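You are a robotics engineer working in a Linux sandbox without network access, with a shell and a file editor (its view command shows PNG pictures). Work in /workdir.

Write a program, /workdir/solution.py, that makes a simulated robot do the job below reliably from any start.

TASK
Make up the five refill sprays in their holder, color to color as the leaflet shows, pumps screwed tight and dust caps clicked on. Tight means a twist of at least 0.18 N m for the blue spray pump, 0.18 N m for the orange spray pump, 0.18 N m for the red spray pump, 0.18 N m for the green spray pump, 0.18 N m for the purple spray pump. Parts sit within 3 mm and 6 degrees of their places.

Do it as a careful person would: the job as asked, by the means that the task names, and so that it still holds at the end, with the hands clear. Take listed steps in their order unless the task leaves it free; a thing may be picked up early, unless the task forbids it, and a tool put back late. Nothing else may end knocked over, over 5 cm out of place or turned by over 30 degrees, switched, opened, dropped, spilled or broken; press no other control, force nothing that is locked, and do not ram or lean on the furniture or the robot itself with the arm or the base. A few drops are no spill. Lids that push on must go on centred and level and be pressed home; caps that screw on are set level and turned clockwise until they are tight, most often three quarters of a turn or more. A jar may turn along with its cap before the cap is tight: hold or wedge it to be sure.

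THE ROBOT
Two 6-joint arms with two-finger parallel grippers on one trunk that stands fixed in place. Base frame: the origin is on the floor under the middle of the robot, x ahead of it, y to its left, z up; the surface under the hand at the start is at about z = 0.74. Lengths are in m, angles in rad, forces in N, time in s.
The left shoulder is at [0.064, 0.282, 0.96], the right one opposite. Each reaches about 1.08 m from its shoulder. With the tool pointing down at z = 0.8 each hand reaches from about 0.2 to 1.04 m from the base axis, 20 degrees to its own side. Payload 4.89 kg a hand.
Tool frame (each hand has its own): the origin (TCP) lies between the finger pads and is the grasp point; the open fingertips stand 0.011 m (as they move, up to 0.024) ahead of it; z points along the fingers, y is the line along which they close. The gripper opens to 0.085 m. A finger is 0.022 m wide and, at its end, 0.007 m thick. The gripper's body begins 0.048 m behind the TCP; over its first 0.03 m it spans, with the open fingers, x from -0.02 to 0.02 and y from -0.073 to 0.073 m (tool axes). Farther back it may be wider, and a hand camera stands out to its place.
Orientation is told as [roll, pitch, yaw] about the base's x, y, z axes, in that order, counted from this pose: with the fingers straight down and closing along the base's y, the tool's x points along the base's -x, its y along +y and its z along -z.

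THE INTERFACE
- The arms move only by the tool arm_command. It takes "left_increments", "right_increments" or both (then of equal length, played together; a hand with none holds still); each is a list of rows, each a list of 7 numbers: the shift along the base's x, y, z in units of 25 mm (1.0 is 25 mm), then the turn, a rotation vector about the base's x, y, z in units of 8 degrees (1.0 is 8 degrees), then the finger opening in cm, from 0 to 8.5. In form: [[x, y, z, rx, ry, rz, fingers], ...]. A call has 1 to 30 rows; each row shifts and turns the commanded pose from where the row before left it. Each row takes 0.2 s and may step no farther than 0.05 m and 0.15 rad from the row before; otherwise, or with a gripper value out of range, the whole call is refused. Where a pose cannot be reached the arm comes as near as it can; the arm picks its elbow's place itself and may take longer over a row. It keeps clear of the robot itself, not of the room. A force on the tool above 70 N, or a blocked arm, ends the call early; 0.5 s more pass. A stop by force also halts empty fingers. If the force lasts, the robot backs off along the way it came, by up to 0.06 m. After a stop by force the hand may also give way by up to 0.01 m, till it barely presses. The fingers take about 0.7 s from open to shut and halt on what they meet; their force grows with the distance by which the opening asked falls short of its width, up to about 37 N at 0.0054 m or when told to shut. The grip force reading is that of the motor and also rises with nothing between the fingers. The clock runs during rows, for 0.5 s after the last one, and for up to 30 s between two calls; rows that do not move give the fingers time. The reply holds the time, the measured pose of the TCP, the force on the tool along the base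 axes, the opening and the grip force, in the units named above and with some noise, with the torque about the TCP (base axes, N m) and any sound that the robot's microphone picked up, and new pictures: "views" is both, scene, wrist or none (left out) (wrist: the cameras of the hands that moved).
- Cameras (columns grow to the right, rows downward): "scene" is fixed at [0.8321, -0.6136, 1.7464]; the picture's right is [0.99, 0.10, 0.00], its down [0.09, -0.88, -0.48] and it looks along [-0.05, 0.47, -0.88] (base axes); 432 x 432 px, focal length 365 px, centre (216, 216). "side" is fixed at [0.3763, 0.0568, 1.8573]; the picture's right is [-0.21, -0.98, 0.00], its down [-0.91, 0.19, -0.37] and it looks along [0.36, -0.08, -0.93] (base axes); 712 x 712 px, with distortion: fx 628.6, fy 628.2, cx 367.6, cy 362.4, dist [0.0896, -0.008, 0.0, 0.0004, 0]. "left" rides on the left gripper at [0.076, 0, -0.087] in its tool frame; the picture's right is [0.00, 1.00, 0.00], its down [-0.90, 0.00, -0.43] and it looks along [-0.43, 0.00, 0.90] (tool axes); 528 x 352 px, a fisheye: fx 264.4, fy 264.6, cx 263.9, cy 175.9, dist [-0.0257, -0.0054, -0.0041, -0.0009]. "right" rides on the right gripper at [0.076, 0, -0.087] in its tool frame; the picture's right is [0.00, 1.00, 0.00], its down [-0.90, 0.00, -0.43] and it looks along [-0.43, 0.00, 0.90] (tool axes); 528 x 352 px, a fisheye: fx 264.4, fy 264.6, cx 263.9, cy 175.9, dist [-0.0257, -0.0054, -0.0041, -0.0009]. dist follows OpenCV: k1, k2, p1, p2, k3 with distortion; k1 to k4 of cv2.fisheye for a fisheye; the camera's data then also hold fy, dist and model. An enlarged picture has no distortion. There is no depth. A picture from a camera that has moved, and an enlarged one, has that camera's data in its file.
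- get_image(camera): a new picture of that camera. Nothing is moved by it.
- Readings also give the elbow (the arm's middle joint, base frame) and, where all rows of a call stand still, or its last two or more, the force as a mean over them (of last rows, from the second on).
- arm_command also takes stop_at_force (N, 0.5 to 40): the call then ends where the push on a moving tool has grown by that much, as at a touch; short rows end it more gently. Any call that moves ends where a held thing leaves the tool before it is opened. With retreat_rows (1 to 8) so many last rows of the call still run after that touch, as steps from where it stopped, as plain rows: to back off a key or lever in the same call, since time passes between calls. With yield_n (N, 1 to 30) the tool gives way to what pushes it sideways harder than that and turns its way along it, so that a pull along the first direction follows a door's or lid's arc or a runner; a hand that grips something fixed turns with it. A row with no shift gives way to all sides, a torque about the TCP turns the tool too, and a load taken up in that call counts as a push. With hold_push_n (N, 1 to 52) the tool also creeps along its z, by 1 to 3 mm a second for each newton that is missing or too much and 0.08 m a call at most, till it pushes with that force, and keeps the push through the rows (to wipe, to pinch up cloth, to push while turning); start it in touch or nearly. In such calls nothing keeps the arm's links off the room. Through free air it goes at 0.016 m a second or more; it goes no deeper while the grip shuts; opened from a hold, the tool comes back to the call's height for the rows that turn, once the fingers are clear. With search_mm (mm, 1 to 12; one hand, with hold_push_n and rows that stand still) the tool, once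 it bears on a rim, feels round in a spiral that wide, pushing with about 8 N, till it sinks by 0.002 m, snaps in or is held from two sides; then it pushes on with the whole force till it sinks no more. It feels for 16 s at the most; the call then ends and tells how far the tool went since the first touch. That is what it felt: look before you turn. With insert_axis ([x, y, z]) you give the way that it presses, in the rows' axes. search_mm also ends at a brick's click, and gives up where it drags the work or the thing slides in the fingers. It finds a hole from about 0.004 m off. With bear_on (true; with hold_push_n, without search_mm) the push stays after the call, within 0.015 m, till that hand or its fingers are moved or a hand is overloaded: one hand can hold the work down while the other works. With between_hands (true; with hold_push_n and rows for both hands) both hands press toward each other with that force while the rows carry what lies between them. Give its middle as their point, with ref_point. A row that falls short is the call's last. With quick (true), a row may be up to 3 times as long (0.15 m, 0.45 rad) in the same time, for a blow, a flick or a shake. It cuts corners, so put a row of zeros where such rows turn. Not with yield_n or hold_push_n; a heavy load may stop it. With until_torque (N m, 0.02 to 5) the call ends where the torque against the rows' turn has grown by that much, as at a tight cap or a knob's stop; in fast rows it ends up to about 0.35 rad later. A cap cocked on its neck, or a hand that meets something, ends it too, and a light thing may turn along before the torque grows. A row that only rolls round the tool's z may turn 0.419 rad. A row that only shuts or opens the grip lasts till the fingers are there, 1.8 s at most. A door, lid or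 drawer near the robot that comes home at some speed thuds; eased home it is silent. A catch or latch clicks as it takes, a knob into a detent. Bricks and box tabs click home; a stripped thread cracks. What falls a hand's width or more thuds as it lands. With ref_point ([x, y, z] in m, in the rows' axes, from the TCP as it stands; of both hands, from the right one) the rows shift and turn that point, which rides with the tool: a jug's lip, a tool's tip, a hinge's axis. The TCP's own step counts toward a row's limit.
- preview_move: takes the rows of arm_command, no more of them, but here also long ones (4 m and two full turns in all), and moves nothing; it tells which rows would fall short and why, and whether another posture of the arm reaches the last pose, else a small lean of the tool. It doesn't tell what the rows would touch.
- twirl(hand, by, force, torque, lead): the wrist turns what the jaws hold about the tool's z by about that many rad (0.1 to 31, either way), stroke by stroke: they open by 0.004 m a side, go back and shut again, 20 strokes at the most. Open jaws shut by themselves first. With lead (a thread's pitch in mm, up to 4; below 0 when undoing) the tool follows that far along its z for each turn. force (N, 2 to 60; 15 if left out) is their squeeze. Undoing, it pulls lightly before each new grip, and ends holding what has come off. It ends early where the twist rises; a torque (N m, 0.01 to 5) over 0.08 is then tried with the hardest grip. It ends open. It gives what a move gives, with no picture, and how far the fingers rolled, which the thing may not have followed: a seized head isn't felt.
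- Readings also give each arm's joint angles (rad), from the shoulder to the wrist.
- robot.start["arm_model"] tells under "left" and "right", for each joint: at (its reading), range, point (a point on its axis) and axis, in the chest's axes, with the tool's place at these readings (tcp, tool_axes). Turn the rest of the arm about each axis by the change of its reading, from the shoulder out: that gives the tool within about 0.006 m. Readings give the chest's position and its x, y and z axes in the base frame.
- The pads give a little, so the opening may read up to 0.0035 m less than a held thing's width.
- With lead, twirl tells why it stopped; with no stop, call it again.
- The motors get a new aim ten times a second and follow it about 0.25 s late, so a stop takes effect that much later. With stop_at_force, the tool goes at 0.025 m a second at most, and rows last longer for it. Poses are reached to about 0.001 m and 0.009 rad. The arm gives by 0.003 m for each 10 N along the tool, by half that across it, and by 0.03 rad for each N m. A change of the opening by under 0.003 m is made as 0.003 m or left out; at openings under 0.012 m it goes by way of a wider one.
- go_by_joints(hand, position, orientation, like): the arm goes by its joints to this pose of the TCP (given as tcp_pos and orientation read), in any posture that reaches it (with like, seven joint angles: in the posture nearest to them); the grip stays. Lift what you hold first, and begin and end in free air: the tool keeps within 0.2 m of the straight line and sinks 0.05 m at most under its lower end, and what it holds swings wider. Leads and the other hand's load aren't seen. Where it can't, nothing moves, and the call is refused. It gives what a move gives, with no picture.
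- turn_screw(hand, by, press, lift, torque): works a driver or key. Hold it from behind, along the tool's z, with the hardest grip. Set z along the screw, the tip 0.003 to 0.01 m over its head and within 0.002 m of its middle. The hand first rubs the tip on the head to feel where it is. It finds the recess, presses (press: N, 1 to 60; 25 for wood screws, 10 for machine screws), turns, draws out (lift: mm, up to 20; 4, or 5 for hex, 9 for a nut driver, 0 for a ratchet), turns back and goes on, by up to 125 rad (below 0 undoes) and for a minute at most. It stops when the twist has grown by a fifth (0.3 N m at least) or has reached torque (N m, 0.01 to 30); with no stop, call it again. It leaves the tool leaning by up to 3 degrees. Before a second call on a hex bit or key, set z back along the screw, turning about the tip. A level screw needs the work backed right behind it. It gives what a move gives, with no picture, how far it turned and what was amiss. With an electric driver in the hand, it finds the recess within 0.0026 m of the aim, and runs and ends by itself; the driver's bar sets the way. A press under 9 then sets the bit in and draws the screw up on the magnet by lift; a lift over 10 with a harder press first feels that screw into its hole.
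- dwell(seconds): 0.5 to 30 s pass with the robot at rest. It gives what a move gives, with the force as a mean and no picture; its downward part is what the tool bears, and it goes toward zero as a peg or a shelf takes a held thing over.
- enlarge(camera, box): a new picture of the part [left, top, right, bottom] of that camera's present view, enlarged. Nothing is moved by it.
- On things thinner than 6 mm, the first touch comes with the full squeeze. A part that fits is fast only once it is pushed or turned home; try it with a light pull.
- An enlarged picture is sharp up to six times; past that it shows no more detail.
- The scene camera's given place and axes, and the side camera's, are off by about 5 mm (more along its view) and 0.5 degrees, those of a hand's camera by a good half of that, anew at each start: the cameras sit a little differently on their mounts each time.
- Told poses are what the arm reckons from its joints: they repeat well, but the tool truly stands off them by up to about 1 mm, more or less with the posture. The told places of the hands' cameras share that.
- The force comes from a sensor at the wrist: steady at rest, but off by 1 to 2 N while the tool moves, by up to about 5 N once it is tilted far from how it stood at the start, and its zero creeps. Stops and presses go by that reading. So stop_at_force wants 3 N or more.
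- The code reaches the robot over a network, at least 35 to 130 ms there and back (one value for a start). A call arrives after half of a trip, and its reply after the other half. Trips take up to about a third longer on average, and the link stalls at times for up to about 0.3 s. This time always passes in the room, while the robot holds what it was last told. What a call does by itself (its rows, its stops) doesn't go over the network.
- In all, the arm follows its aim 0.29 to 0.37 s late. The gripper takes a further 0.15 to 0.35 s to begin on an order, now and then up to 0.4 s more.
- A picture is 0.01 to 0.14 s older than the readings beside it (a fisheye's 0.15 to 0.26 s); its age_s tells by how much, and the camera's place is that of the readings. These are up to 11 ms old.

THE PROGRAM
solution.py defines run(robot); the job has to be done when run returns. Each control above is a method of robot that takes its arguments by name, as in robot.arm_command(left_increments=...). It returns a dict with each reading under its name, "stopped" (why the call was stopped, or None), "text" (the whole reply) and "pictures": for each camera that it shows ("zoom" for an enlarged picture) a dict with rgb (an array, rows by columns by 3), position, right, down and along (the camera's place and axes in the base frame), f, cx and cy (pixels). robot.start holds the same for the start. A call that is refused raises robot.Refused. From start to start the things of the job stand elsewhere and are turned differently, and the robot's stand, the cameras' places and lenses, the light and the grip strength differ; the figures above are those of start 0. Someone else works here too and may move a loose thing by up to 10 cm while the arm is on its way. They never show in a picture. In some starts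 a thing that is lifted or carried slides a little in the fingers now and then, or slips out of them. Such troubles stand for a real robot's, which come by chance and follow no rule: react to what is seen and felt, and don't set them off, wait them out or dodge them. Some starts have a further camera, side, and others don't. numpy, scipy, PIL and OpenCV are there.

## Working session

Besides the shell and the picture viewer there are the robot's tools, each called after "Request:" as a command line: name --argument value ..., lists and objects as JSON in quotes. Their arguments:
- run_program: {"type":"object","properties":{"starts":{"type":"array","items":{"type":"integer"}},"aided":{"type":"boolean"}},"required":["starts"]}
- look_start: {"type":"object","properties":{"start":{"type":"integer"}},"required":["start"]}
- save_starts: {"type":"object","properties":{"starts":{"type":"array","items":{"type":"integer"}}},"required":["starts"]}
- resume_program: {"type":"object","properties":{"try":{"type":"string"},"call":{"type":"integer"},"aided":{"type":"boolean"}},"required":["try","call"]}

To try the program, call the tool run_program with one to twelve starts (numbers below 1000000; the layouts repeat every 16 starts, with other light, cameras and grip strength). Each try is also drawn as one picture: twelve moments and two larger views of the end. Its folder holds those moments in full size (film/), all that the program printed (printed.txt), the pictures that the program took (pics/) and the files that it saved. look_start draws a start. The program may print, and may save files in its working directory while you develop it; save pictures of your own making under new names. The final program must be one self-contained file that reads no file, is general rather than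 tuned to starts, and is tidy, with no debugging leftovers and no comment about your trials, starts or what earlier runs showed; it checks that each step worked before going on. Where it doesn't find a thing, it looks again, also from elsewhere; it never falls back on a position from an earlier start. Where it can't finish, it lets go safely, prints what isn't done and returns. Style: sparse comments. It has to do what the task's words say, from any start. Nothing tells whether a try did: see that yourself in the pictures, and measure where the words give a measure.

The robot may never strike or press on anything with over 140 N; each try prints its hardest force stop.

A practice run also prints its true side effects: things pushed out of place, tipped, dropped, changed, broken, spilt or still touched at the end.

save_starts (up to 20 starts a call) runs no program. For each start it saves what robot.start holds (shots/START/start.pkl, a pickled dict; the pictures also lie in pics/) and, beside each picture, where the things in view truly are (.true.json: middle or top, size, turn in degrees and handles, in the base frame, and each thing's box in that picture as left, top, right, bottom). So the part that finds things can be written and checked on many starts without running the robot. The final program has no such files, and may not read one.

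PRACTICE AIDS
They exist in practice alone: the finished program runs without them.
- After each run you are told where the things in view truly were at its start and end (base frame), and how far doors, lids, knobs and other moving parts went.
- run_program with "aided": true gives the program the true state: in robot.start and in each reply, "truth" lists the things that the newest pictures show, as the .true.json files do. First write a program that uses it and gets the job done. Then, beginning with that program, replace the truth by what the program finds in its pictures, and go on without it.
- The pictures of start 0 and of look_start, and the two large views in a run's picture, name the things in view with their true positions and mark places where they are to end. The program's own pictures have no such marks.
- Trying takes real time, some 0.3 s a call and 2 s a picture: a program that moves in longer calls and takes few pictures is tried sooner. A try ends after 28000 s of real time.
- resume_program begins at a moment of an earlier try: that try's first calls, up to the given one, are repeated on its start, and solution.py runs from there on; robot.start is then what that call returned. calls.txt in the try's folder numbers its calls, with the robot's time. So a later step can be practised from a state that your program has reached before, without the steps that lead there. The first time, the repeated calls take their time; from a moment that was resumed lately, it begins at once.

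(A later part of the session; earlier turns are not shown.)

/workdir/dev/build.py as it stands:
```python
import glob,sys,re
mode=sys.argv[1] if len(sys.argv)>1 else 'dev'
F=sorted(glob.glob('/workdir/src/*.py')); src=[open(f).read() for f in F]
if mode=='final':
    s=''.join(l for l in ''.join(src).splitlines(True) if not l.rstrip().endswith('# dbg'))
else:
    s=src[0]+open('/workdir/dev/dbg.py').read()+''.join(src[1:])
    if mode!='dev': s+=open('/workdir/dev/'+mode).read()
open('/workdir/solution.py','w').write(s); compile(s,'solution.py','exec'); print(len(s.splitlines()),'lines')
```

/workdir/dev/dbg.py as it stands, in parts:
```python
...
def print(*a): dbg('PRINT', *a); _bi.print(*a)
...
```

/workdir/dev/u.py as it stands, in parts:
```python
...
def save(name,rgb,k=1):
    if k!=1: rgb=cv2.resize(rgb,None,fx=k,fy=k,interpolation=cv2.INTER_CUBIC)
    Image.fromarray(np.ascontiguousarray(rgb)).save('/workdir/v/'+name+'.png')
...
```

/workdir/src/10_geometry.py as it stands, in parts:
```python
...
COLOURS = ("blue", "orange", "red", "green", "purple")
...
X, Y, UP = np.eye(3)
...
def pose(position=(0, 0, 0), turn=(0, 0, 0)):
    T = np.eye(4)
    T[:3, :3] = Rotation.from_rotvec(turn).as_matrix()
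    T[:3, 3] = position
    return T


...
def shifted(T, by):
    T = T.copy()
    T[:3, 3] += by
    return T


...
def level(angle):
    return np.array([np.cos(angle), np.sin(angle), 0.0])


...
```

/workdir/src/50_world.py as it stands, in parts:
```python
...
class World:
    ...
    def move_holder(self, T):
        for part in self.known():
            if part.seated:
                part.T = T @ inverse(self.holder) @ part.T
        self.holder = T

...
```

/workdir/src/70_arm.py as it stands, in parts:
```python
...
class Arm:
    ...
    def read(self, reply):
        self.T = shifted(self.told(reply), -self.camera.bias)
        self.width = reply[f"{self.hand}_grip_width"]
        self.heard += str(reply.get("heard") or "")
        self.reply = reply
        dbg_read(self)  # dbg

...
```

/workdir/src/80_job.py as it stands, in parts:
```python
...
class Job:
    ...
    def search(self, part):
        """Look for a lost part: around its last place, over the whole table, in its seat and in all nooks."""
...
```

View /workdir/v/a.png

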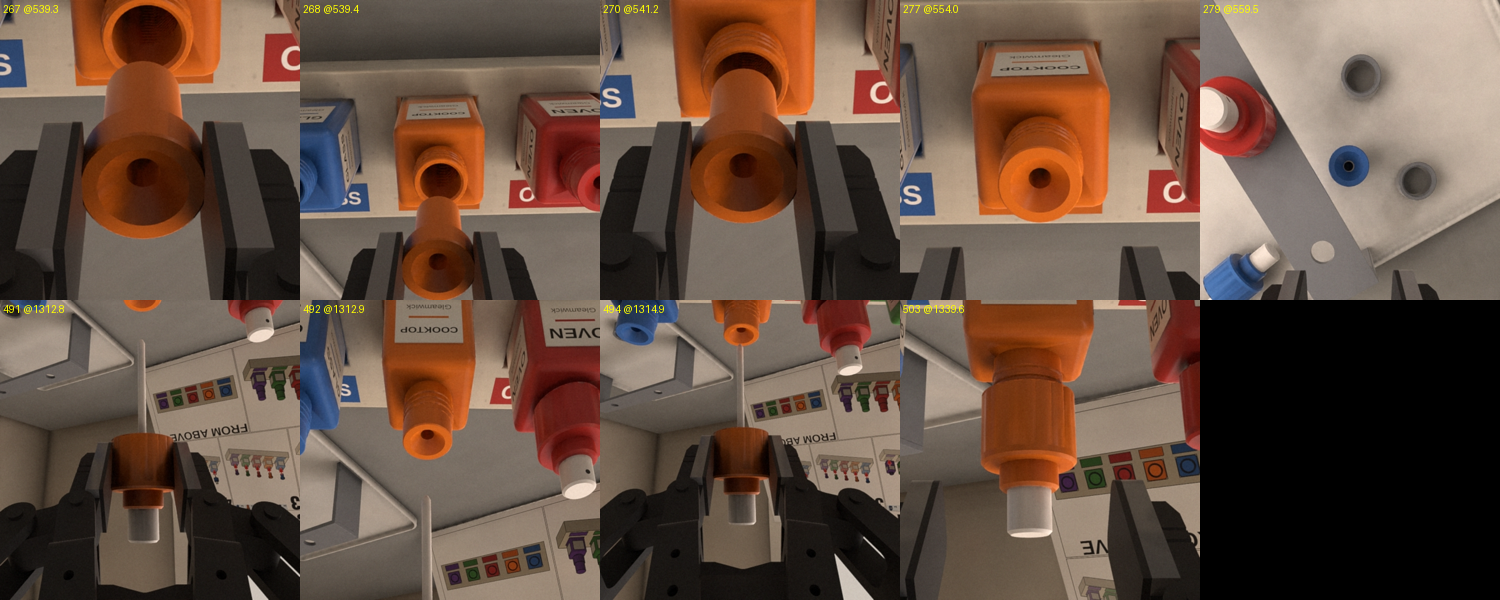

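View /workdir/v/b.png

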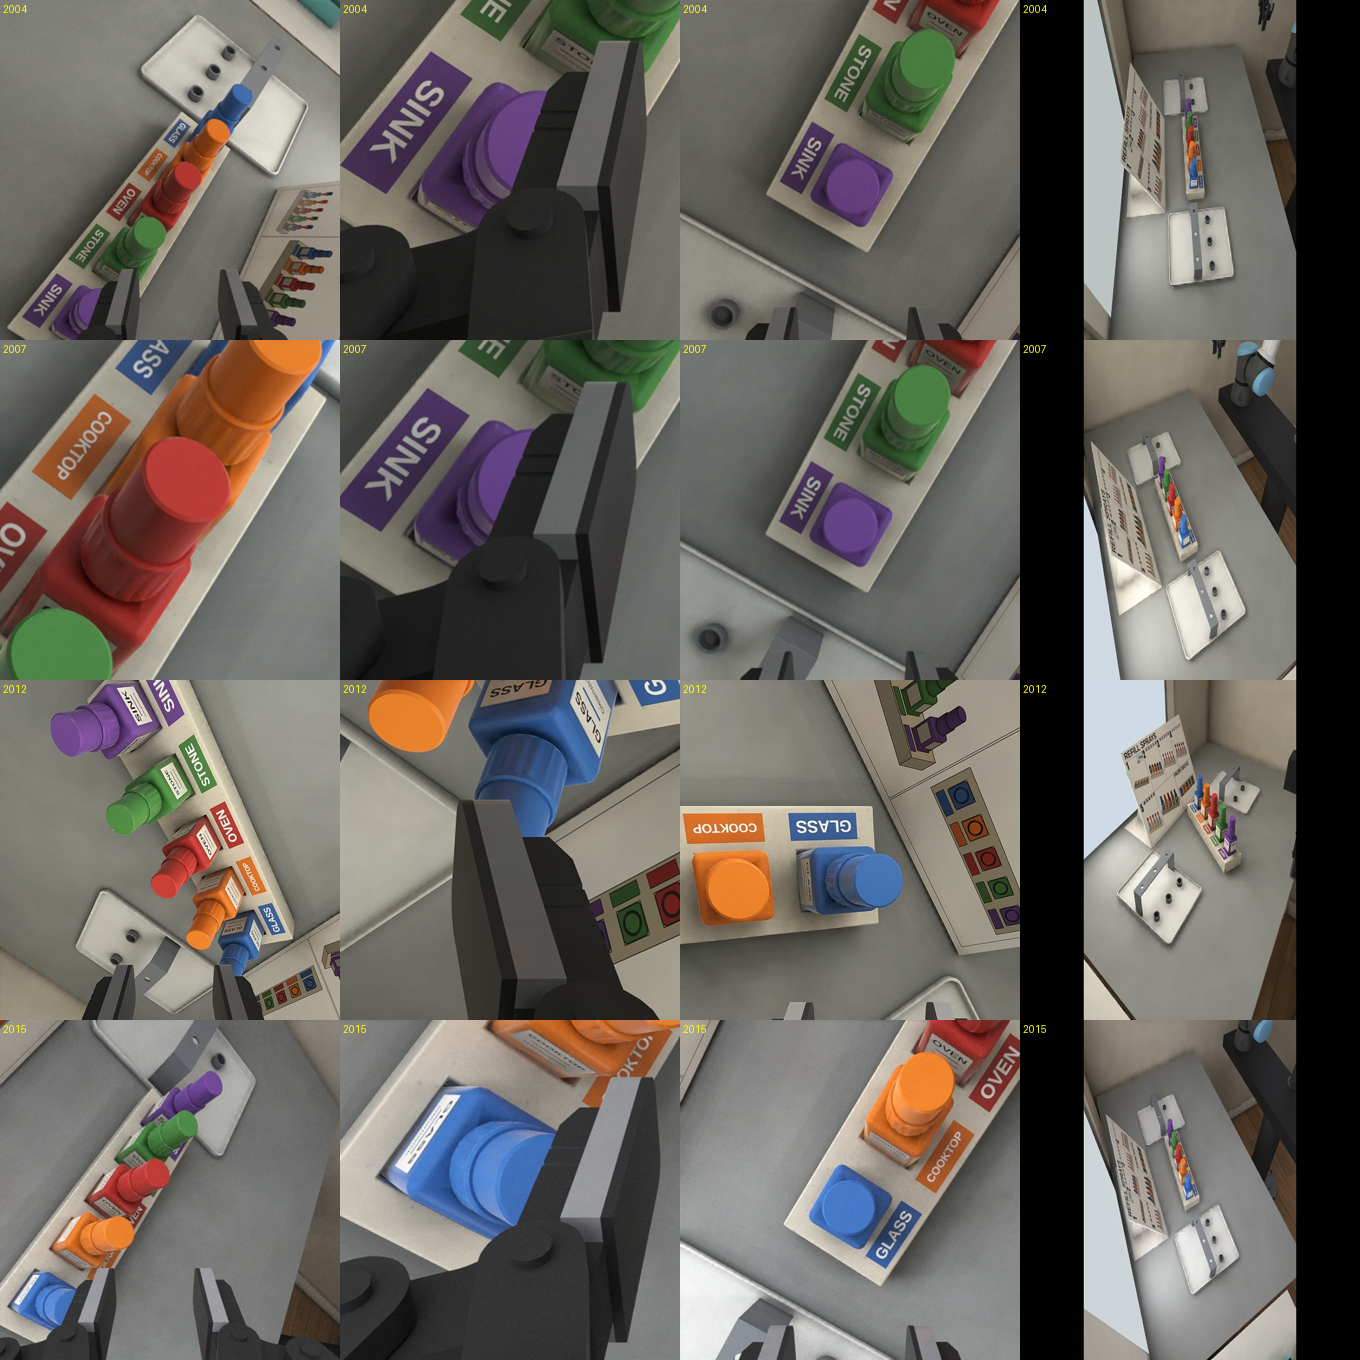

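```bash
cd /workdir && cat dev/x_drop.py; cat dev/dbg.py; cat dev/sum.py; ls dev
```

```text
_rng = np.random.default_rng(int(abs(_tm.time() * 1000)) % 100000)
_go = Job.go
_DROPS = dict(left=5)
def _dropping_go(self, arm, T):
    g = self.held
    if g and g.hand == arm.hand and _DROPS['left'] > 0 and _rng.random() < dict(bottle=.22, pod=.25, pump=.15, cap=.3)[g.part.kind] and not getattr(g.part, '_dropped', 0):
        route = self.planner.space(arm.hand, [g.part]).route(arm.T, T, g.width, g.load)
        if route:
            poses = []
            for A, B in zip([arm.T, *route], route): poses += arm.steps(A, B, .03)
            arm.play(poses[:1 + int(_rng.random() * len(poses))] )
            _DROPS['left'] -= 1; g.part._dropped = 1
            dbg('PRACTICE DROP', g.part, apply(arm.T @ inverse(g.G), [0, 0, 0]))
            arm.set_fingers(g.width + .012)
            raise Trouble('practice drop of the %s' % g.part)
    return _go(self, arm, T)
Job.go = _dropping_go


# dev helpers
import pickle as _pk, builtins as _bi, time as _tm, traceback as _tb
np.set_printoptions(precision=4, suppress=True, linewidth=250)
_D = dict(f=None, n=0, t=0.0, job=None, robot=None, saves=0)
def dbg(*a):
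    if _D['f']: _bi.print('[%d %.0fs]' % (_D['n'], _D['t']), *[('%.3f' % x if isinstance(x, float) else np.round(x, 3 if np.abs(x).max(initial=0) < 1.5 else 1) if isinstance(x, np.ndarray) else x) for x in a], file=_D['f'])
def print(*a): dbg('PRINT', *a); _bi.print(*a)
class _Robot:
    pass
def dbg_start(robot):
    _D['f'] = open('dbg.txt', 'w', buffering=1); _D['moves'] = open('moves.txt', 'w', buffering=1); _D['views'] = open('views.pkl', 'wb'); _D['states'] = open('states.pkl', 'wb'); _D['robot'] = robot
    for name in ('arm_command', 'enlarge', 'get_image', 'twirl', 'dwell', 'preview_move', 'go_by_joints'):
        def wrap(fn, name=name):
            def g(*a, **k):
                _D['n'] += 1; _D['k'] = {q: v for q, v in k.items() if 'incr' not in q}; _D['k']['call'] = name
                return fn(*a, **k)
            return g
        setattr(robot, name, wrap(getattr(robot, name)))
def dbg_job(job): _D['job'] = job
def dbg_read(arm):
    if not _D['f']: return
    r, h = arm.reply, arm.hand; _D['t'] = r['t']
    extra = {k: v for k, v in r.items() if not k.startswith(('left', 'right', 'chest')) and k not in ('t', 'text', 'truth', 'pictures', 'arm_model') and v is not None}
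    _bi.print(_D['n'], r['t'], h[0], r[h + '_tcp_pos'], r[h + '_orientation'], 'F', r[h + '_force'], 'M', r[h + '_moment'], 'w', r[h + '_grip_width'], 'q6', r[h + '_joint angles'][-1], _D.get('k'), extra, file=_D['moves'])
    extra = {k: str(v).replace('the force on the tool changed by as much as was asked', 'touch').split('; the commanded')[0] for k, v in extra.items() if not k.startswith('stopped in')}
    if extra and not str(extra).endswith("touch'}"): dbg('  reply', h[0], r[h + '_tcp_pos'], 'F', r[h + '_force'], 'w', r[h + '_grip_width'], str(extra)[:260])
def _state():
    job = _D['job']; W = job.world
    return dict(n=_D['n'], table=W.table, holder=W.holder, leaflet=W.leaflet, trays=[(a, b.T, b.size) for a, b in W.trays],
                parts={k: p.T for k, p in W.parts.items()}, flags={k: (p.seated, p.done, p.failures, p.score) for k, p in W.parts.items()},
                cams={h: (a.camera.told, a.camera.error, a.camera.gains, a.camera.bias.copy()) for h, a in job.arms.items()},
                held=job.held and ((job.held.part.colour, job.held.part.kind), job.held.hand, job.held.G, job.held.width))
def dbg_view(arm, picture, view):
    if not _D['f']: return
    e = {k: v for k, v in picture.items() if k != 'rgb'}
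    e.update(jpg=cv2.imencode('.webp', picture['rgb'], [cv2.IMWRITE_WEBP_QUALITY, 97])[1].tobytes(), hand=arm.hand, pose=(arm.T[:3, 3].copy(), arm.T[:3, :3].copy()), w=arm.width, n=_D['n'], tag=_tb.extract_stack()[-3].name + '/' + _tb.extract_stack()[-4].name, state=_state())
    _pk.dump(e, _D['views']); _D['views'].flush()
def dbg_parts(world, point=None):
    for p in world.parts.values():
        if p.T is None: (point is None or p.last is not None) and dbg('   LOST', p)
        elif not p.seated and (point is None and p.score < .6 or point is not None and norm(p.middle - point) < .03): dbg('   part', p, p.T[:3, 3], 'axis', p.T[:3, 2].round(2), float(p.score))
def dbg_hand(arm, part, expected, loose, T, slid, support):
    R = arm.T[:3, :3].T
    f = lambda T: '%s %.1fdeg' % ((R @ (T - expected)[:3, 3] * 1000).round(2), np.degrees((R @ rotation_between(expected, T))[1]))
    dbg('inhand', part, 'loose', f(loose), 'final', f(T), 'slid %.2f' % (slid * 1000), float(support))
def dbg_end(job):
    _pk.dump(_state(), _D['states']); _D['states'].flush()
import sys,glob,re,os
for d in sorted(glob.glob('/workdir/runs/%s_start*'%sys.argv[1]),key=lambda d:int(d.split('start')[1].split('_')[0])):
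    if not os.path.exists(d+'/dbg.txt'): print(d,'no dbg'); continue
    L=open(d+'/dbg.txt').read().splitlines(); s=int(d.split('start')[1].split('_')[0])
    print('##',os.path.basename(d),'layout',s%16,L[-1].split(']')[0]+']','aside',sum('aside True' in l for l in L))
    last=None
    for l in L:
        if 'PRINT' in l or 'searched' in l or 'felt' in l or (len(sys.argv)>2 and re.search(sys.argv[2],l)):
            m=l.split('] ',1)[1]
            if m!=last: print('   ',l[:170].replace('PRINT ',''))
            last=m
build.py
c1.py
dbg.py
dims.py
dims2.py
dims3.py
ed.py
ends.py
final_v1.py
lib0.py
lib1.py
lib2.py
load.py
look1.py
p1.py
p2.py
p3.py
pumps.py
q1.py
q10.py
q11.py
q12.py
q13.py
q14.py
q2.py
q3.py
q4.py
q5.py
q6.py
q7.py
q8.py
q9.py
r1.py
r2.py
r3.py
r4.py
r5.py
r6.py
r7.py
resume.py
sh.py
show.py
sum.py
t0.py
t1.py
t2.py
t3.py
t4.py
u.py
w0.pkl
w1.pkl
w10.pkl
w11.pkl
w12.pkl
w13.pkl
w14.pkl
w15.pkl
w2.pkl
w3.pkl
w4.pkl
w5.pkl
w6.pkl
w7.pkl
w8.pkl
w9.pkl
x_drop.py
x_hand.py
x_one.py
x_resume.py
```

```bash
cd /workdir && export OMP_NUM_THREADS=1 OPENBLAS_NUM_THREADS=1 && cat > dev/x_belief.py <<'E'

_rng = np.random.default_rng(int(abs(_tm.time() * 1000)) % 100000)
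_S = dict(count=0, at=sorted(_rng.choice(24, 2, replace=False)), jam=COLOURS[_rng.integers(5)])
_advance = Job.advance
def _confused_advance(self, part):
    if _S['count'] in _S['at']:
        w = self.world
        d = _rng.uniform(.015, .07) * level(_rng.uniform(0, 6.28))
        T = shifted(w.holder @ pose(turn=_rng.uniform(-.15, .15) * UP), d)
        print('PRACTICE: holder belief off by', d.round(3), 'before', part)
        w.move_holder(T)
    _S['count'] += 1
    return _advance(self, part)
Job.advance = _confused_advance
_screw = Job.screw
def _jamming_screw(self, arm, pump, aim, way):
    r = _screw(self, arm, pump, aim, way)
    if pump.colour == _S['jam'] and way > 0:
        _S['jam'] = None
        print('PRACTICE: false tight at', pump.turned)
        pump.failures = 1
        return True
    return r
Job.screw = _jamming_screw
E
python dev/build.py x_belief.py
```

```text
2266 lines
```

Request:
run_program --starts '[3024,3025,3026,3027]' --aided false

```text
start 3024: the program ran to its end; ended at 2256 s after 850 calls; force stops 0; side effects: none; picture: runs/025_start3024/film.png
truly, at the start (base frame, m): bottle holder middle [0.732, -0.066, 0.76], turned 55.0 degrees; blue refill bottle middle [0.824, 0.477, 0.789], turned -152.0 degrees; blue refill pod middle [0.695, 0.252, 0.762], turned 13.0 degrees; orange refill bottle middle [0.644, 0.481, 0.789], turned 174.0 degrees; orange refill pod middle [0.854, 0.348, 0.762], turned 101.0 degrees; red refill bottle middle [0.807, -0.536, 0.789], turned 108.0 degrees; red refill pod middle [0.698, 0.435, 0.758], turned -115.0 degrees; green refill bottle middle [0.493, 0.37, 0.789], turned -19.0 degrees; green refill pod middle [0.698, -0.388, 0.762], turned 47.0 degrees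; purple refill bottle middle [1.036, -0.293, 0.789], turned 174.0 degrees; purple refill pod middle [0.694, -0.32, 0.762], turned -90.0 degrees; blue spray pump middle [0.939, 0.326, 0.756], turned -153.0 degrees; blue dust cap middle [0.796, 0.159, 0.754], turned -92.0 degrees; orange spray pump middle [0.637, 0.18, 0.769], turned 65.0 degrees; orange dust cap middle [0.547, 0.095, 0.754], turned 28.0 degrees; red spray pump middle [0.78, 0.289, 0.759], turned -124.0 degrees
truly, at the end (base frame, m): bottle holder middle [0.732, -0.066, 0.76], turned 55.0 degrees; blue refill bottle middle [0.647, -0.173, 0.799], turned -126.0 degrees; blue refill pod middle [0.647, -0.173, 0.838], turned -174.0 degrees; orange refill bottle middle [0.687, -0.117, 0.799], turned 57.0 degrees; orange refill pod middle [0.686, -0.117, 0.838], turned 70.0 degrees; red refill bottle middle [0.726, -0.061, 0.799], turned 147.0 degrees; red refill pod middle [0.726, -0.06, 0.838], turned -160.0 degrees; green refill bottle middle [0.765, -0.005, 0.799], turned -125.0 degrees; green refill pod middle [0.765, -0.005, 0.838], turned 79.0 degrees; purple refill bottle middle [0.803, 0.05, 0.799], turned -34.0 degrees; purple refill pod middle [0.803, 0.05, 0.838], turned -55.0 degrees; blue spray pump middle [0.647, -0.173, 0.829], turned 132.0 degrees; blue dust cap middle [0.647, -0.173, 0.874], turned -112.0 degrees; orange spray pump middle [0.687, -0.117, 0.829], turned -25.0 degrees; orange dust cap middle [0.687, -0.117, 0.874], turned 15.0 degrees; red spray pump middle [0.726, -0.061, 0.829], turned -40.0 degrees
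PRACTICE: holder belief off by [-0.038  0.024  0.   ] before blue pod
the holder is not where it was
the part has slipped out of the right hand
PRACTICE: false tight at 6.301
the green pump is not screwed tight
the green pump has to be set on anew
PRACTICE: holder belief off by [0.001 0.043 0.   ] before red pump
the holder is not where it was
All five sprays are made up.

start 3025: the program ran to its end; ended at 2205 s after 763 calls; force stops 0; side effects: none; picture: runs/025_start3025/film.png
truly, at the start (base frame, m): bottle holder middle [0.742, 0.06, 0.76], turned -90.0 degrees; blue refill bottle middle [0.841, 0.144, 0.789], turned 113.0 degrees; blue refill pod middle [0.694, 0.39, 0.762], turned -90.0 degrees; orange refill bottle middle [0.699, 0.552, 0.789], turned -126.0 degrees; orange refill pod middle [0.559, 0.549, 0.758], turned 0.0 degrees; red refill bottle middle [0.642, -0.328, 0.793], turned 180.0 degrees; red refill pod middle [0.823, 0.37, 0.762], turned -160.0 degrees; green refill bottle middle [0.978, 0.428, 0.789], turned 86.0 degrees; green refill pod middle [0.698, -0.282, 0.762], turned -28.0 degrees; purple refill bottle middle [0.959, -0.212, 0.789], turned 24.0 degrees; purple refill pod middle [0.694, -0.22, 0.762], turned -90.0 degrees; blue spray pump middle [0.559, 0.174, 0.756], turned 106.0 degrees; blue dust cap middle [0.632, 0.444, 0.758], turned 71.0 degrees; orange spray pump middle [0.644, 0.102, 0.756], turned -87.0 degrees; orange dust cap middle [0.531, 0.129, 0.754], turned -83.0 degrees; red spray pump middle [0.774, 0.367, 0.759], turned 119.0 degrees
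truly, at the end (base frame, m): bottle holder middle [0.742, 0.06, 0.76], turned -90.0 degrees; blue refill bottle middle [0.75, 0.196, 0.799], turned 90.0 degrees; blue refill pod middle [0.75, 0.196, 0.838], turned -109.0 degrees; orange refill bottle middle [0.75, 0.128, 0.799], turned -88.0 degrees; orange refill pod middle [0.75, 0.128, 0.838], turned -46.0 degrees; red refill bottle middle [0.75, 0.06, 0.799], turned -88.0 degrees; red refill pod middle [0.75, 0.06, 0.838], turned 14.0 degrees; green refill bottle middle [0.75, -0.008, 0.799], turned 2.0 degrees; green refill pod middle [0.75, -0.007, 0.838], turned -7.0 degrees; purple refill bottle middle [0.75, -0.076, 0.799], turned 92.0 degrees; purple refill pod middle [0.749, -0.076, 0.838], turned -73.0 degrees; blue spray pump middle [0.75, 0.196, 0.829], turned 43.0 degrees; blue dust cap middle [0.75, 0.196, 0.874], turned 56.0 degrees; orange spray pump middle [0.75, 0.128, 0.829], turned -180.0 degrees; orange dust cap middle [0.75, 0.128, 0.874], turned -82.0 degrees; red spray pump middle [0.75, 0.06, 0.829], turned 152.0 degrees
PRACTICE: holder belief off by [-0.02  -0.018  0.   ] before red pod
the holder is not where it was
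PRACTICE: holder belief off by [0.033 0.014 0.   ] before red pod
PRACTICE: false tight at 6.301
the blue pump is not screwed tight
the blue pump has to be set on anew
All five sprays are made up.

start 3026: the program ran to its end; ended at 2212 s after 838 calls; force stops 0; side effects: none; picture: runs/025_start3026/film.png
truly, at the start (base frame, m): bottle holder middle [0.801, 0.0, 0.76], turned -92.0 degrees; blue refill bottle middle [0.874, 0.312, 0.793], turned -65.0 degrees; blue refill pod middle [0.744, 0.34, 0.762], turned -90.0 degrees; orange refill bottle middle [0.876, 0.508, 0.789], turned 63.0 degrees; orange refill pod middle [0.704, 0.348, 0.762], turned 14.0 degrees; red refill bottle middle [0.694, -0.053, 0.789], turned 86.0 degrees; red refill pod middle [0.728, 0.512, 0.758], turned -154.0 degrees; green refill bottle middle [0.607, 0.117, 0.789], turned -173.0 degrees; green refill pod middle [0.744, -0.37, 0.762], turned -90.0 degrees; purple refill bottle middle [0.657, -0.161, 0.789], turned 178.0 degrees; purple refill pod middle [0.744, -0.27, 0.762], turned -90.0 degrees; blue spray pump middle [1.049, 0.283, 0.755], turned 138.0 degrees; blue dust cap middle [0.59, 0.199, 0.754], turned -80.0 degrees; orange spray pump middle [0.684, 0.046, 0.756], turned -69.0 degrees; orange dust cap middle [0.6, 0.464, 0.754], turned 77.0 degrees; red spray pump middle [0.81, 0.34, 0.805], turned -90.0 degrees
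truly, at the end (base frame, m): bottle holder middle [0.801, 0.0, 0.76], turned -92.0 degrees; blue refill bottle middle [0.814, 0.135, 0.799], turned -91.0 degrees; blue refill pod middle [0.813, 0.135, 0.838], turned -110.0 degrees; orange refill bottle middle [0.811, 0.067, 0.799], turned -2.0 degrees; orange refill pod middle [0.811, 0.067, 0.838], turned -2.0 degrees; red refill bottle middle [0.809, -0.001, 0.799], turned -2.0 degrees; red refill pod middle [0.809, -0.001, 0.838], turned -136.0 degrees; green refill bottle middle [0.807, -0.068, 0.799], turned -91.0 degrees; green refill pod middle [0.806, -0.069, 0.838], turned -71.0 degrees; purple refill bottle middle [0.804, -0.135, 0.799], turned 88.0 degrees; purple refill pod middle [0.804, -0.135, 0.838], turned -79.0 degrees; blue spray pump middle [0.814, 0.135, 0.829], turned -44.0 degrees; blue dust cap middle [0.814, 0.135, 0.874], turned -84.0 degrees; orange spray pump middle [0.811, 0.067, 0.829], turned 164.0 degrees; orange dust cap middle [0.811, 0.067, 0.874], turned 47.0 degrees; red spray pump middle [0.809, -0.001, 0.829], turned -119.0 degrees
the red pod is not where it was
PRACTICE: holder belief off by [ 0.032 -0.053  0.   ] before blue pump
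the holder is not where it was
PRACTICE: false tight at 6.301
the blue pump is not screwed tight
the blue pump has to be set on anew
PRACTICE: holder belief off by [-0.02  -0.066  0.   ] before purple pump
the holder is not where it was
All five sprays are made up.

start 3027: the program ran to its end; ended at 1895 s after 713 calls; force stops 0; side effects: none; picture: runs/025_start3027/film.png
truly, at the start (base frame, m): bottle holder middle [0.787, -0.045, 0.76], turned -90.0 degrees; blue refill bottle middle [0.872, 0.304, 0.793], turned -142.0 degrees; blue refill pod middle [0.744, 0.29, 0.762], turned -90.0 degrees; orange refill bottle middle [0.886, 0.146, 0.789], turned 8.0 degrees; orange refill pod middle [0.915, 0.029, 0.758], turned 140.0 degrees; red refill bottle middle [0.987, -0.345, 0.789], turned -30.0 degrees; red refill pod middle [0.596, 0.449, 0.758], turned -156.0 degrees; green refill bottle middle [1.004, 0.333, 0.789], turned -11.0 degrees; green refill pod middle [0.744, -0.42, 0.762], turned -90.0 degrees; purple refill bottle middle [0.887, -0.197, 0.789], turned 106.0 degrees; purple refill pod middle [0.744, -0.32, 0.762], turned -90.0 degrees; blue spray pump middle [0.732, 0.226, 0.76], turned 117.0 degrees; blue dust cap middle [0.872, 0.081, 0.754], turned 164.0 degrees; orange spray pump middle [0.628, 0.082, 0.756], turned 99.0 degrees; orange dust cap middle [0.606, 0.172, 0.754], turned 132.0 degrees; red spray pump middle [0.81, 0.29, 0.805], turned -90.0 degrees
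truly, at the end (base frame, m): bottle holder middle [0.787, -0.045, 0.76], turned -90.0 degrees; blue refill bottle middle [0.793, 0.092, 0.799], turned -180.0 degrees; blue refill pod middle [0.793, 0.091, 0.838], turned -107.0 degrees; orange refill bottle middle [0.795, 0.023, 0.799], turned -89.0 degrees; orange refill pod middle [0.795, 0.023, 0.838], turned 143.0 degrees; red refill bottle middle [0.796, -0.044, 0.799], turned -90.0 degrees; red refill pod middle [0.796, -0.044, 0.838], turned 170.0 degrees; green refill bottle middle [0.795, -0.113, 0.799], turned -89.0 degrees; green refill pod middle [0.796, -0.114, 0.838], turned -71.0 degrees; purple refill bottle middle [0.796, -0.182, 0.799], turned 180.0 degrees; purple refill pod middle [0.796, -0.181, 0.838], turned -75.0 degrees; blue spray pump middle [0.793, 0.092, 0.829], turned 63.0 degrees; blue dust cap middle [0.793, 0.092, 0.874], turned 167.0 degrees; orange spray pump middle [0.795, 0.023, 0.829], turned 162.0 degrees; orange dust cap middle [0.795, 0.023, 0.874], turned 124.0 degrees; red spray pump middle [0.796, -0.044, 0.835], turned -111.0 degrees
the orange pod is not where it was
PRACTICE: false tight at 6.301
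PRACTICE: holder belief off by [ 0.031 -0.007  0.   ] before green pump
the holder is not where it was
there is no room to put the green pump down
PRACTICE: holder belief off by [-0.048  0.014  0.   ] before green pump
the red cap does not sit as it should
Not done: red cap
```

```bash
cd /workdir && grep -n -B3 -A30 "false tight" runs/025_start3027/dbg.txt | cut -c1-220; echo ......; grep -n -B3 -A28 "the holder is not" runs/025_start3027/dbg.txt | cut -c1-220; echo .....; grep -n -B14 -A40 "red cap does not" runs/025_start3027/dbg.txt | cut -c1-220 | head -90
```

```text
175-[398 984s] holder [ 0.137 -0.015 -0.004] [0. 0. 0.] 0.976 True
176-[398 984s] bottle [ 0.334 -0.225  0.001] 0.900
177-[404 1025s]   reply l [0.795, -0.0453, 0.8696] F [0.3, 0.1, 0.0] w 0.047 {'fingers rolled': '6.301', 'strokes': '4'}
178:[404 1025s] PRINT PRACTICE: false tight at 6.301
179-[407 1029s] check red pump [0.623 0.121 0.777] 0.216 0.666 0.939
180-[407 1029s] ===== green pump 0
181-[407 1029s] PRINT PRACTICE: holder belief off by [ 0.031 -0.007  0.   ] before green pump
182-[412 1041s]    part green pump [ 0.81  -0.319  0.804] axis [-0. -0.  1.] 0.822
183-[412 1041s] grip green pump right aside False slant 0.201 width 0.031 1
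184-[415 1046s] follow green pump [-0.308 -0.064  0.194] 0.850 0.994
185-[417 1050s] follow green pump [-0.116 -0.062  0.084] 0.849 1.986
186-[421 1058s] inhand green pump loose [0.02 0.03 0.02] 0.1deg final [0.01 0.04 0.06] 0.0deg slid 0.18 0.728
187-[422 1058s] holder [0.5 1.8 0. ] [-0.    -0.    -0.002] 0.264 True
188-[422 1058s] PRINT the holder is not where it was
189-[424 1060s] inhand green pump loose [ 0.01  0.01 -0.06] 0.1deg final [-0.01  0.01  0.01] 0.0deg slid 0.18 0.729
190-[424 1060s] PRINT there is no room to put the green pump down
191-[429 1079s] ===== green pump 1
192-[429 1079s] PRINT PRACTICE: holder belief off by [-0.048  0.014  0.   ] before green pump
193-[454 1125s]    part green pump [0.378 0.162 0.756] axis [ 0.74 -0.67 -0.01] 0.858
194-[454 1125s] grip green pump left aside False slant 52.808 width 0.031 1
195-[457 1132s] follow green pump [ 0.075 -0.057  0.153] 0.856 0.996
196-[459 1136s] follow green pump [-0.036 -0.024  0.104] 0.874 1.992
197-[463 1147s] inhand green pump loose [-1.99  0.15 -0.58] 1.2deg final [-1.99  0.15 -0.58] 1.2deg slid 1.78 0.894
198-[464 1147s] holder [-0.022  0.04  -0.023] [ 0.  0. -0.] 0.714 False
199-[464 1147s] bottle [0.367 0.337 0.003] 0.645
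200-[466 1149s] inhand green pump loose [ 0.38 -0.19  0.31] -0.0deg final [ 0.37 -0.2   0.26] 0.0deg slid 0.58 0.843
201-[466 1149s] bottle [ 0.155 -0.169  0.002] 0.581
202-[470 1159s] down green pump short by [0.6 0.  9.7]
203-[471 1177s]   reply l [0.7829, -0.1123, 0.8661] F [1.1, 4.1, 0.5] w 0.031 {'the left tool went since the first touch': '[0.0045, -0.0009, -0.0011]'}
204-[472 1178s] searched green pump short by [ 4.  -0.9 -0.8]
205-[476 1184s] check green pump [ 0.008 -0.384 -0.176] 0.160 0.735 0.969
206-[476 1184s] ===== green pump 1
207-[480 1195s] holder [0.15  0.283 0.277] [0.    0.    0.002] 0.952 True
208-[480 1195s] bottle [ 0.831 -0.833 -0.01 ] 0.896
......
185-[417 1050s] follow green pump [-0.116 -0.062  0.084] 0.849 1.986
186-[421 1058s] inhand green pump loose [0.02 0.03 0.02] 0.1deg final [0.01 0.04 0.06] 0.0deg slid 0.18 0.728
187-[422 1058s] holder [0.5 1.8 0. ] [-0.    -0.    -0.002] 0.264 True
188:[422 1058s] PRINT the holder is not where it was
189-[424 1060s] inhand green pump loose [ 0.01  0.01 -0.06] 0.1deg final [-0.01  0.01  0.01] 0.0deg slid 0.18 0.729
190-[424 1060s] PRINT there is no room to put the green pump down
191-[429 1079s] ===== green pump 1
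192-[429 1079s] PRINT PRACTICE: holder belief off by [-0.048  0.014  0.   ] before green pump
193-[454 1125s]    part green pump [0.378 0.162 0.756] axis [ 0.74 -0.67 -0.01] 0.858
194-[454 1125s] grip green pump left aside False slant 52.808 width 0.031 1
195-[457 1132s] follow green pump [ 0.075 -0.057  0.153] 0.856 0.996
196-[459 1136s] follow green pump [-0.036 -0.024  0.104] 0.874 1.992
197-[463 1147s] inhand green pump loose [-1.99  0.15 -0.58] 1.2deg final [-1.99  0.15 -0.58] 1.2deg slid 1.78 0.894
198-[464 1147s] holder [-0.022  0.04  -0.023] [ 0.  0. -0.] 0.714 False
199-[464 1147s] bottle [0.367 0.337 0.003] 0.645
200-[466 1149s] inhand green pump loose [ 0.38 -0.19  0.31] -0.0deg final [ 0.37 -0.2   0.26] 0.0deg slid 0.58 0.843
201-[466 1149s] bottle [ 0.155 -0.169  0.002] 0.581
202-[470 1159s] down green pump short by [0.6 0.  9.7]
203-[471 1177s]   reply l [0.7829, -0.1123, 0.8661] F [1.1, 4.1, 0.5] w 0.031 {'the left tool went since the first touch': '[0.0045, -0.0009, -0.0011]'}
204-[472 1178s] searched green pump short by [ 4.  -0.9 -0.8]
205-[476 1184s] check green pump [ 0.008 -0.384 -0.176] 0.160 0.735 0.969
206-[476 1184s] ===== green pump 1
207-[480 1195s] holder [0.15  0.283 0.277] [0.    0.    0.002] 0.952 True
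208-[480 1195s] bottle [ 0.831 -0.833 -0.01 ] 0.896
209-[484 1222s]   reply r [0.7955, -0.114, 0.8683] F [-0.1, -0.1, 0.6] w 0.046 {'fingers rolled': '6.301', 'strokes': '3'}
210-[485 1253s]   reply r [0.7954, -0.1135, 0.8658] F [0.4, -0.3, 0.5] w 0.046 {'fingers rolled': '6.301', 'strokes': '3'}
211-[486 1284s]   reply r [0.7965, -0.1134, 0.8629] F [-0.1, 0.8, 0.3] w 0.047 {'fingers rolled': '6.301', 'strokes': '3'}
212-[487 1307s]   reply r [0.7965, -0.1134, 0.8633] F [0.2, -0.4, 0.5] w 0.046 {'stopped': 'the twist at the wrist rose to the torque asked for', 'fingers rolled': '0.209', 'strokes': '2'}
213-[490 1311s] check green pump [-0.802  0.355 -0.117] 0.202 0.799 0.980
214-[490 1311s] ===== purple pump 0
215-[494 1319s]    part purple pump [ 0.763 -0.374  0.759] axis [-0.76  0.65 -0.03] 0.877
216-[494 1319s] grip purple pump right aside False slant 61.566 width 0.031 3
.....
335-[690 1840s] ===== red cap 0
336-[694 1855s] felt red cap 6.526
337-[697 1859s] check red cap [0.626 0.034 0.64 ] 1.493 0.515 0.890
338-[701 1865s] holder [ 0.396 -0.477 -0.123] [-0.    -0.    -0.001] 0.951 True
339-[701 1865s] bottle [-0.033 -0.069 -0.007] 0.812
340-[701 1865s] check blue cap [0.153 0.108 0.055] 0.533 0.782 0.962
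341-[701 1865s] check orange cap [ 0.105 -0.022  0.413] 0.537 0.763 0.959
342-[701 1865s] check red cap [0.125 0.597 0.418] 1.646 0.377 0.891
343-[702 1865s] check red cap [-0.2    0.322  0.504] 1.450 0.336 0.887
344-[706 1871s] holder [-0.581  0.633  0.151] [-0.    -0.     0.001] 0.942 True
345-[706 1871s] bottle [-0.088 -0.053 -0.019] 0.919
346-[706 1871s] check red cap [0.4 0.5 3.1] 1.069 0.546 0.964
347-[706 1871s] check red cap [0.3 0.5 3.6] 0.548 0.739 0.986
348-[710 1887s] felt red cap 6.317
349:[712 1891s] PRINT the red cap does not sit as it should
350-[713 1895s] PRINT Not done: red cap
```

```bash
cd /workdir && python - <<'E'
import glob,re,numpy as np
tot=[];felt=[]
for d in sorted(glob.glob('runs/02[0135]_start*')):
    try: L=open(d+'/dbg.txt').read().splitlines()
    except: continue
    s=0
    for l in L:
        if '=====' in l: s=0
        m=re.search(r"'fingers rolled': '(-?[\d.]+)'",l)
        if m:
            s+=float(m.group(1))
            if 'torque asked' in l: tot.append(round(s,1))
        if 'felt' in l and 'pump' in l: felt.append(l[-40:])
print(len(tot),np.percentile(tot,[0,2,5,25,50,75,95,100])); print(sorted(tot)[:12]); print(felt)
E
grep -h "did not go in\|no room to put" runs/02[01345]_start*/printed.txt | sort | uniq -c
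python - <<'E'
import glob,os
from PIL import Image, ImageDraw
os.chdir('/workdir')
d='runs/024_start2009'
L=[l.split() for l in open(d+'/calls.txt')]
prev=0
print([(c[0],c[1]) for a,c in zip(L,L[1:]) if float(c[1])-float(a[1])>14 and 'arm_command' in c])
E
```

```text
157 [17.9 19.  19.  19.1 19.1 19.1 19.2 19.2]
[17.9, 18.4, 18.4, 19.0, 19.0, 19.0, 19.0, 19.0, 19.0, 19.0, 19.0, 19.0]
['[368 816s] felt blue pump 9.405', '[415 1016s] felt blue pump -1.178', '[553 1445s] felt red pump 7.814', '[578 1601s] felt red pump -0.811', '[630 1728s] felt green pump 9.698', '[655 1880s] felt green pump 0.765', '[735 2073s] felt purple pump 9.337', '[760 2224s] felt purple pump 0.506']
      1 the blue pump did not go in
      1 the purple bottle did not go in
      1 the purple pump did not go in
      1 there is no room to put the green pump down
[('41', '91.5'), ('323', '631.9')]
```

```bash
cd /workdir && sed -n 305,345p runs/024_start2009/calls.txt | tr '\n' ';'; python - <<'E'
import glob,os
from PIL import Image, ImageDraw
def zooms(d):
    ps=sorted(glob.glob(d+'/pics/*zoom*.png'),key=lambda p:int(os.path.basename(p).split('_')[0]))
    calls=[l.split() for l in open(d+'/calls.txt') if 'enlarge' in l]
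    return list(zip(ps,calls))
sel=[(p,c) for p,c in zooms('runs/024_start2009') if 590<float(c[1])<665]
S=330
W=Image.new('RGB',(4*S,((len(sel)+3)//4)*S))
for i,(p,c) in enumerate(sel):
    im=Image.open(p).convert('RGB').resize((S,S)); ImageDraw.Draw(im).text((3,3),c[0]+' @'+c[1],fill=(255,255,0)); W.paste(im,((i%4)*S,(i//4)*S))
W.save('v/a.png')
E
```

```text
305 585.2 s arm_command;306 586.9 s arm_command;307 587.0 s enlarge;308 590.5 s arm_command;309 590.7 s enlarge;310 592.7 s arm_command;311 595.1 s arm_command;312 602.0 s arm_command;313 604.9 s arm_command;314 606.2 s arm_command;315 606.2 s enlarge;316 606.4 s enlarge;317 608.1 s arm_command;318 608.2 s enlarge;319 609.8 s arm_command;320 611.3 s arm_command;321 612.7 s arm_command;322 614.6 s arm_command;323 631.9 s arm_command;324 633.1 s arm_command;325 635.0 s arm_command;326 636.3 s arm_command;327 636.5 s enlarge;328 643.7 s arm_command;329 647.0 s arm_command;330 647.0 s enlarge;331 649.0 s arm_command;332 652.2 s arm_command;333 653.9 s arm_command;334 656.1 s arm_command;335 660.3 s arm_command;336 660.4 s enlarge;337 664.2 s arm_command;338 664.2 s enlarge;339 668.6 s arm_command;340 668.7 s enlarge;341 675.9 s arm_command;342 678.4 s arm_command;343 679.7 s arm_command;344 681.2 s arm_command;345 681.3 s enlarge;
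```

View /workdir/v/a.png

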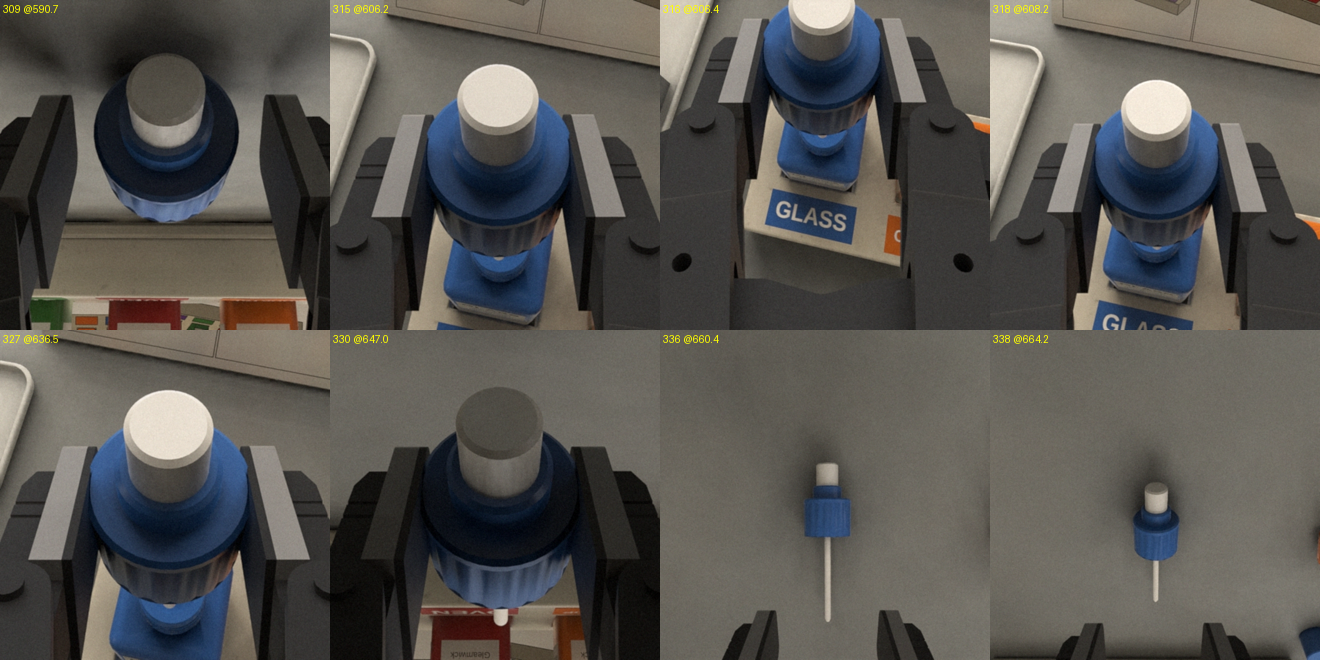

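```bash
cd /workdir/dev && export OMP_NUM_THREADS=1 OPENBLAS_NUM_THREADS=1 && cat ed.py | head -20; grep -n -A12 "def set_aside" ../src/80_job.py; grep -n -A9 "pump.T = self.world.seat(pump)" ../src/80_job.py; grep -n -A10 "def recover" ../src/80_job.py;  grep -n -A22 "def staging" ../src/*.py | cut -d- -f3-
```

```text
def sub(p,a,b,n=1):
    p='/workdir/src/'+p if '/' not in p else p
    s=open(p).read(); assert a in s,(p,a); open(p,'w').write(s.replace(a,b) if n==0 else s.replace(a,b,n))
def between(p,a,b,new):
    p='/workdir/src/'+p if '/' not in p else p
    s=open(p).read(); i=s.index(a); j=s.index(b,i) if b else len(s); open(p,'w').write(s[:i]+new+s[j:])
GE,RM,MO,VI,RO,WO,PL,AR,JO='10_geometry.py 15_robot_model.py 20_models.py 30_view.py 40_room.py 50_world.py 60_plan.py 70_arm.py 80_job.py'.split()
280:    def set_aside(self):
281-        """Put the held part down on the open table."""
282-        grip = self.held
283-        arm, part = self.arms[grip.hand], grip.part
284-        self.feel_in_hand(arm, arm.look_at(self.held_points(arm), 0.012))
285-        T = self.planner.staging(grip)
286-        T = self.planner.aside(grip) if T is None else T
287-        if T is None:
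288-            raise Trouble(f"there is no room to put the {part} down")
289-        self.go(arm, shifted(T @ grip.G, 0.035 * UP))
290-        self.feel_in_hand(arm, arm.look_at(self.held_points(arm), 0.012))
291-        tool = T @ grip.G
292-        arm.move([shifted(tool, 0.02 * UP)], 0.01, stop_at_force=5)
494:        pump.T = self.world.seat(pump)
495-        height = self.check(arm, pump)
496-        pump.T = shifted(pump.T, height * UP - (pump.T - self.world.seat(pump))[2, 3] * UP)
497-        pump.done = tight and (height < 0.003 or pump.turned > 17)
498-        if not pump.done:
499-            pump.jammed = height > 0.003 and pump.failures % 2 == 1
500-            pump.turned = min(pump.turned, 20)
501-            raise Trouble(f"the {pump} is not screwed tight")
502-
503-    # ---- the whole
529:    def recover(self):
530-        """After a trouble, free the hand of what it holds."""
531-        if self.held:
532-            arm = self.arms[self.held.hand]
533-            if attempt(arm.set_fingers, 0) and self.held.holds(arm.width):
534-                attempt(self.set_aside)
535-        if self.held:
536-            attempt(self.abandon)
537-
538-    def work_on(self, kind):
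539-        """Seat all parts of one kind, from the holder's far end on."""
../src/60_plan.py:364:    def staging(self, grip, onward=True):
        """A pose on the open table to set a held part down in; with onward, one that leads on to its seat."""
        part, space = grip.part, self.space(grip.hand, [grip.part])
        standing = part.kind != "pump" and grip.slant < 1.1
        along = heading(grip.G[:3, 2] + 0.01 * grip.G[:3, 0])
        along = level(np.round(along / (np.pi / 2)) * np.pi / 2 if part.kind == "bottle" else along)
        for spot, yaw in itertools.product(self.spots(part), np.radians((180, 135, 225, 90, 270, 45, 315, 0))):
            if standing:
                T = frame([*spot[:2], TABLE + HALF_LENGTHS[part.kind]], UP, level(yaw))
            else:
                T = (frame([*spot[:2], TABLE + WIDTHS[part.kind] / 2], level(yaw), UP)
                     @ inverse(frame(0 * UP, UP, -along)))
            if (space.gap(shifted(T, 0.02 * UP), part.shape.points) > 0.012
                    and self.set_down(grip, shifted(T, 0.002 * UP), space, 0.05) > 0):
                before, part.T = part.T, T
                leads_on = not onward or self.direct(part)
                part.T = before
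                if leads_on:
                    return T
        return None

    def pick(self, part):
        """The next grip on the way to seating a part, and whether it is only to set something down elsewhere."""
```

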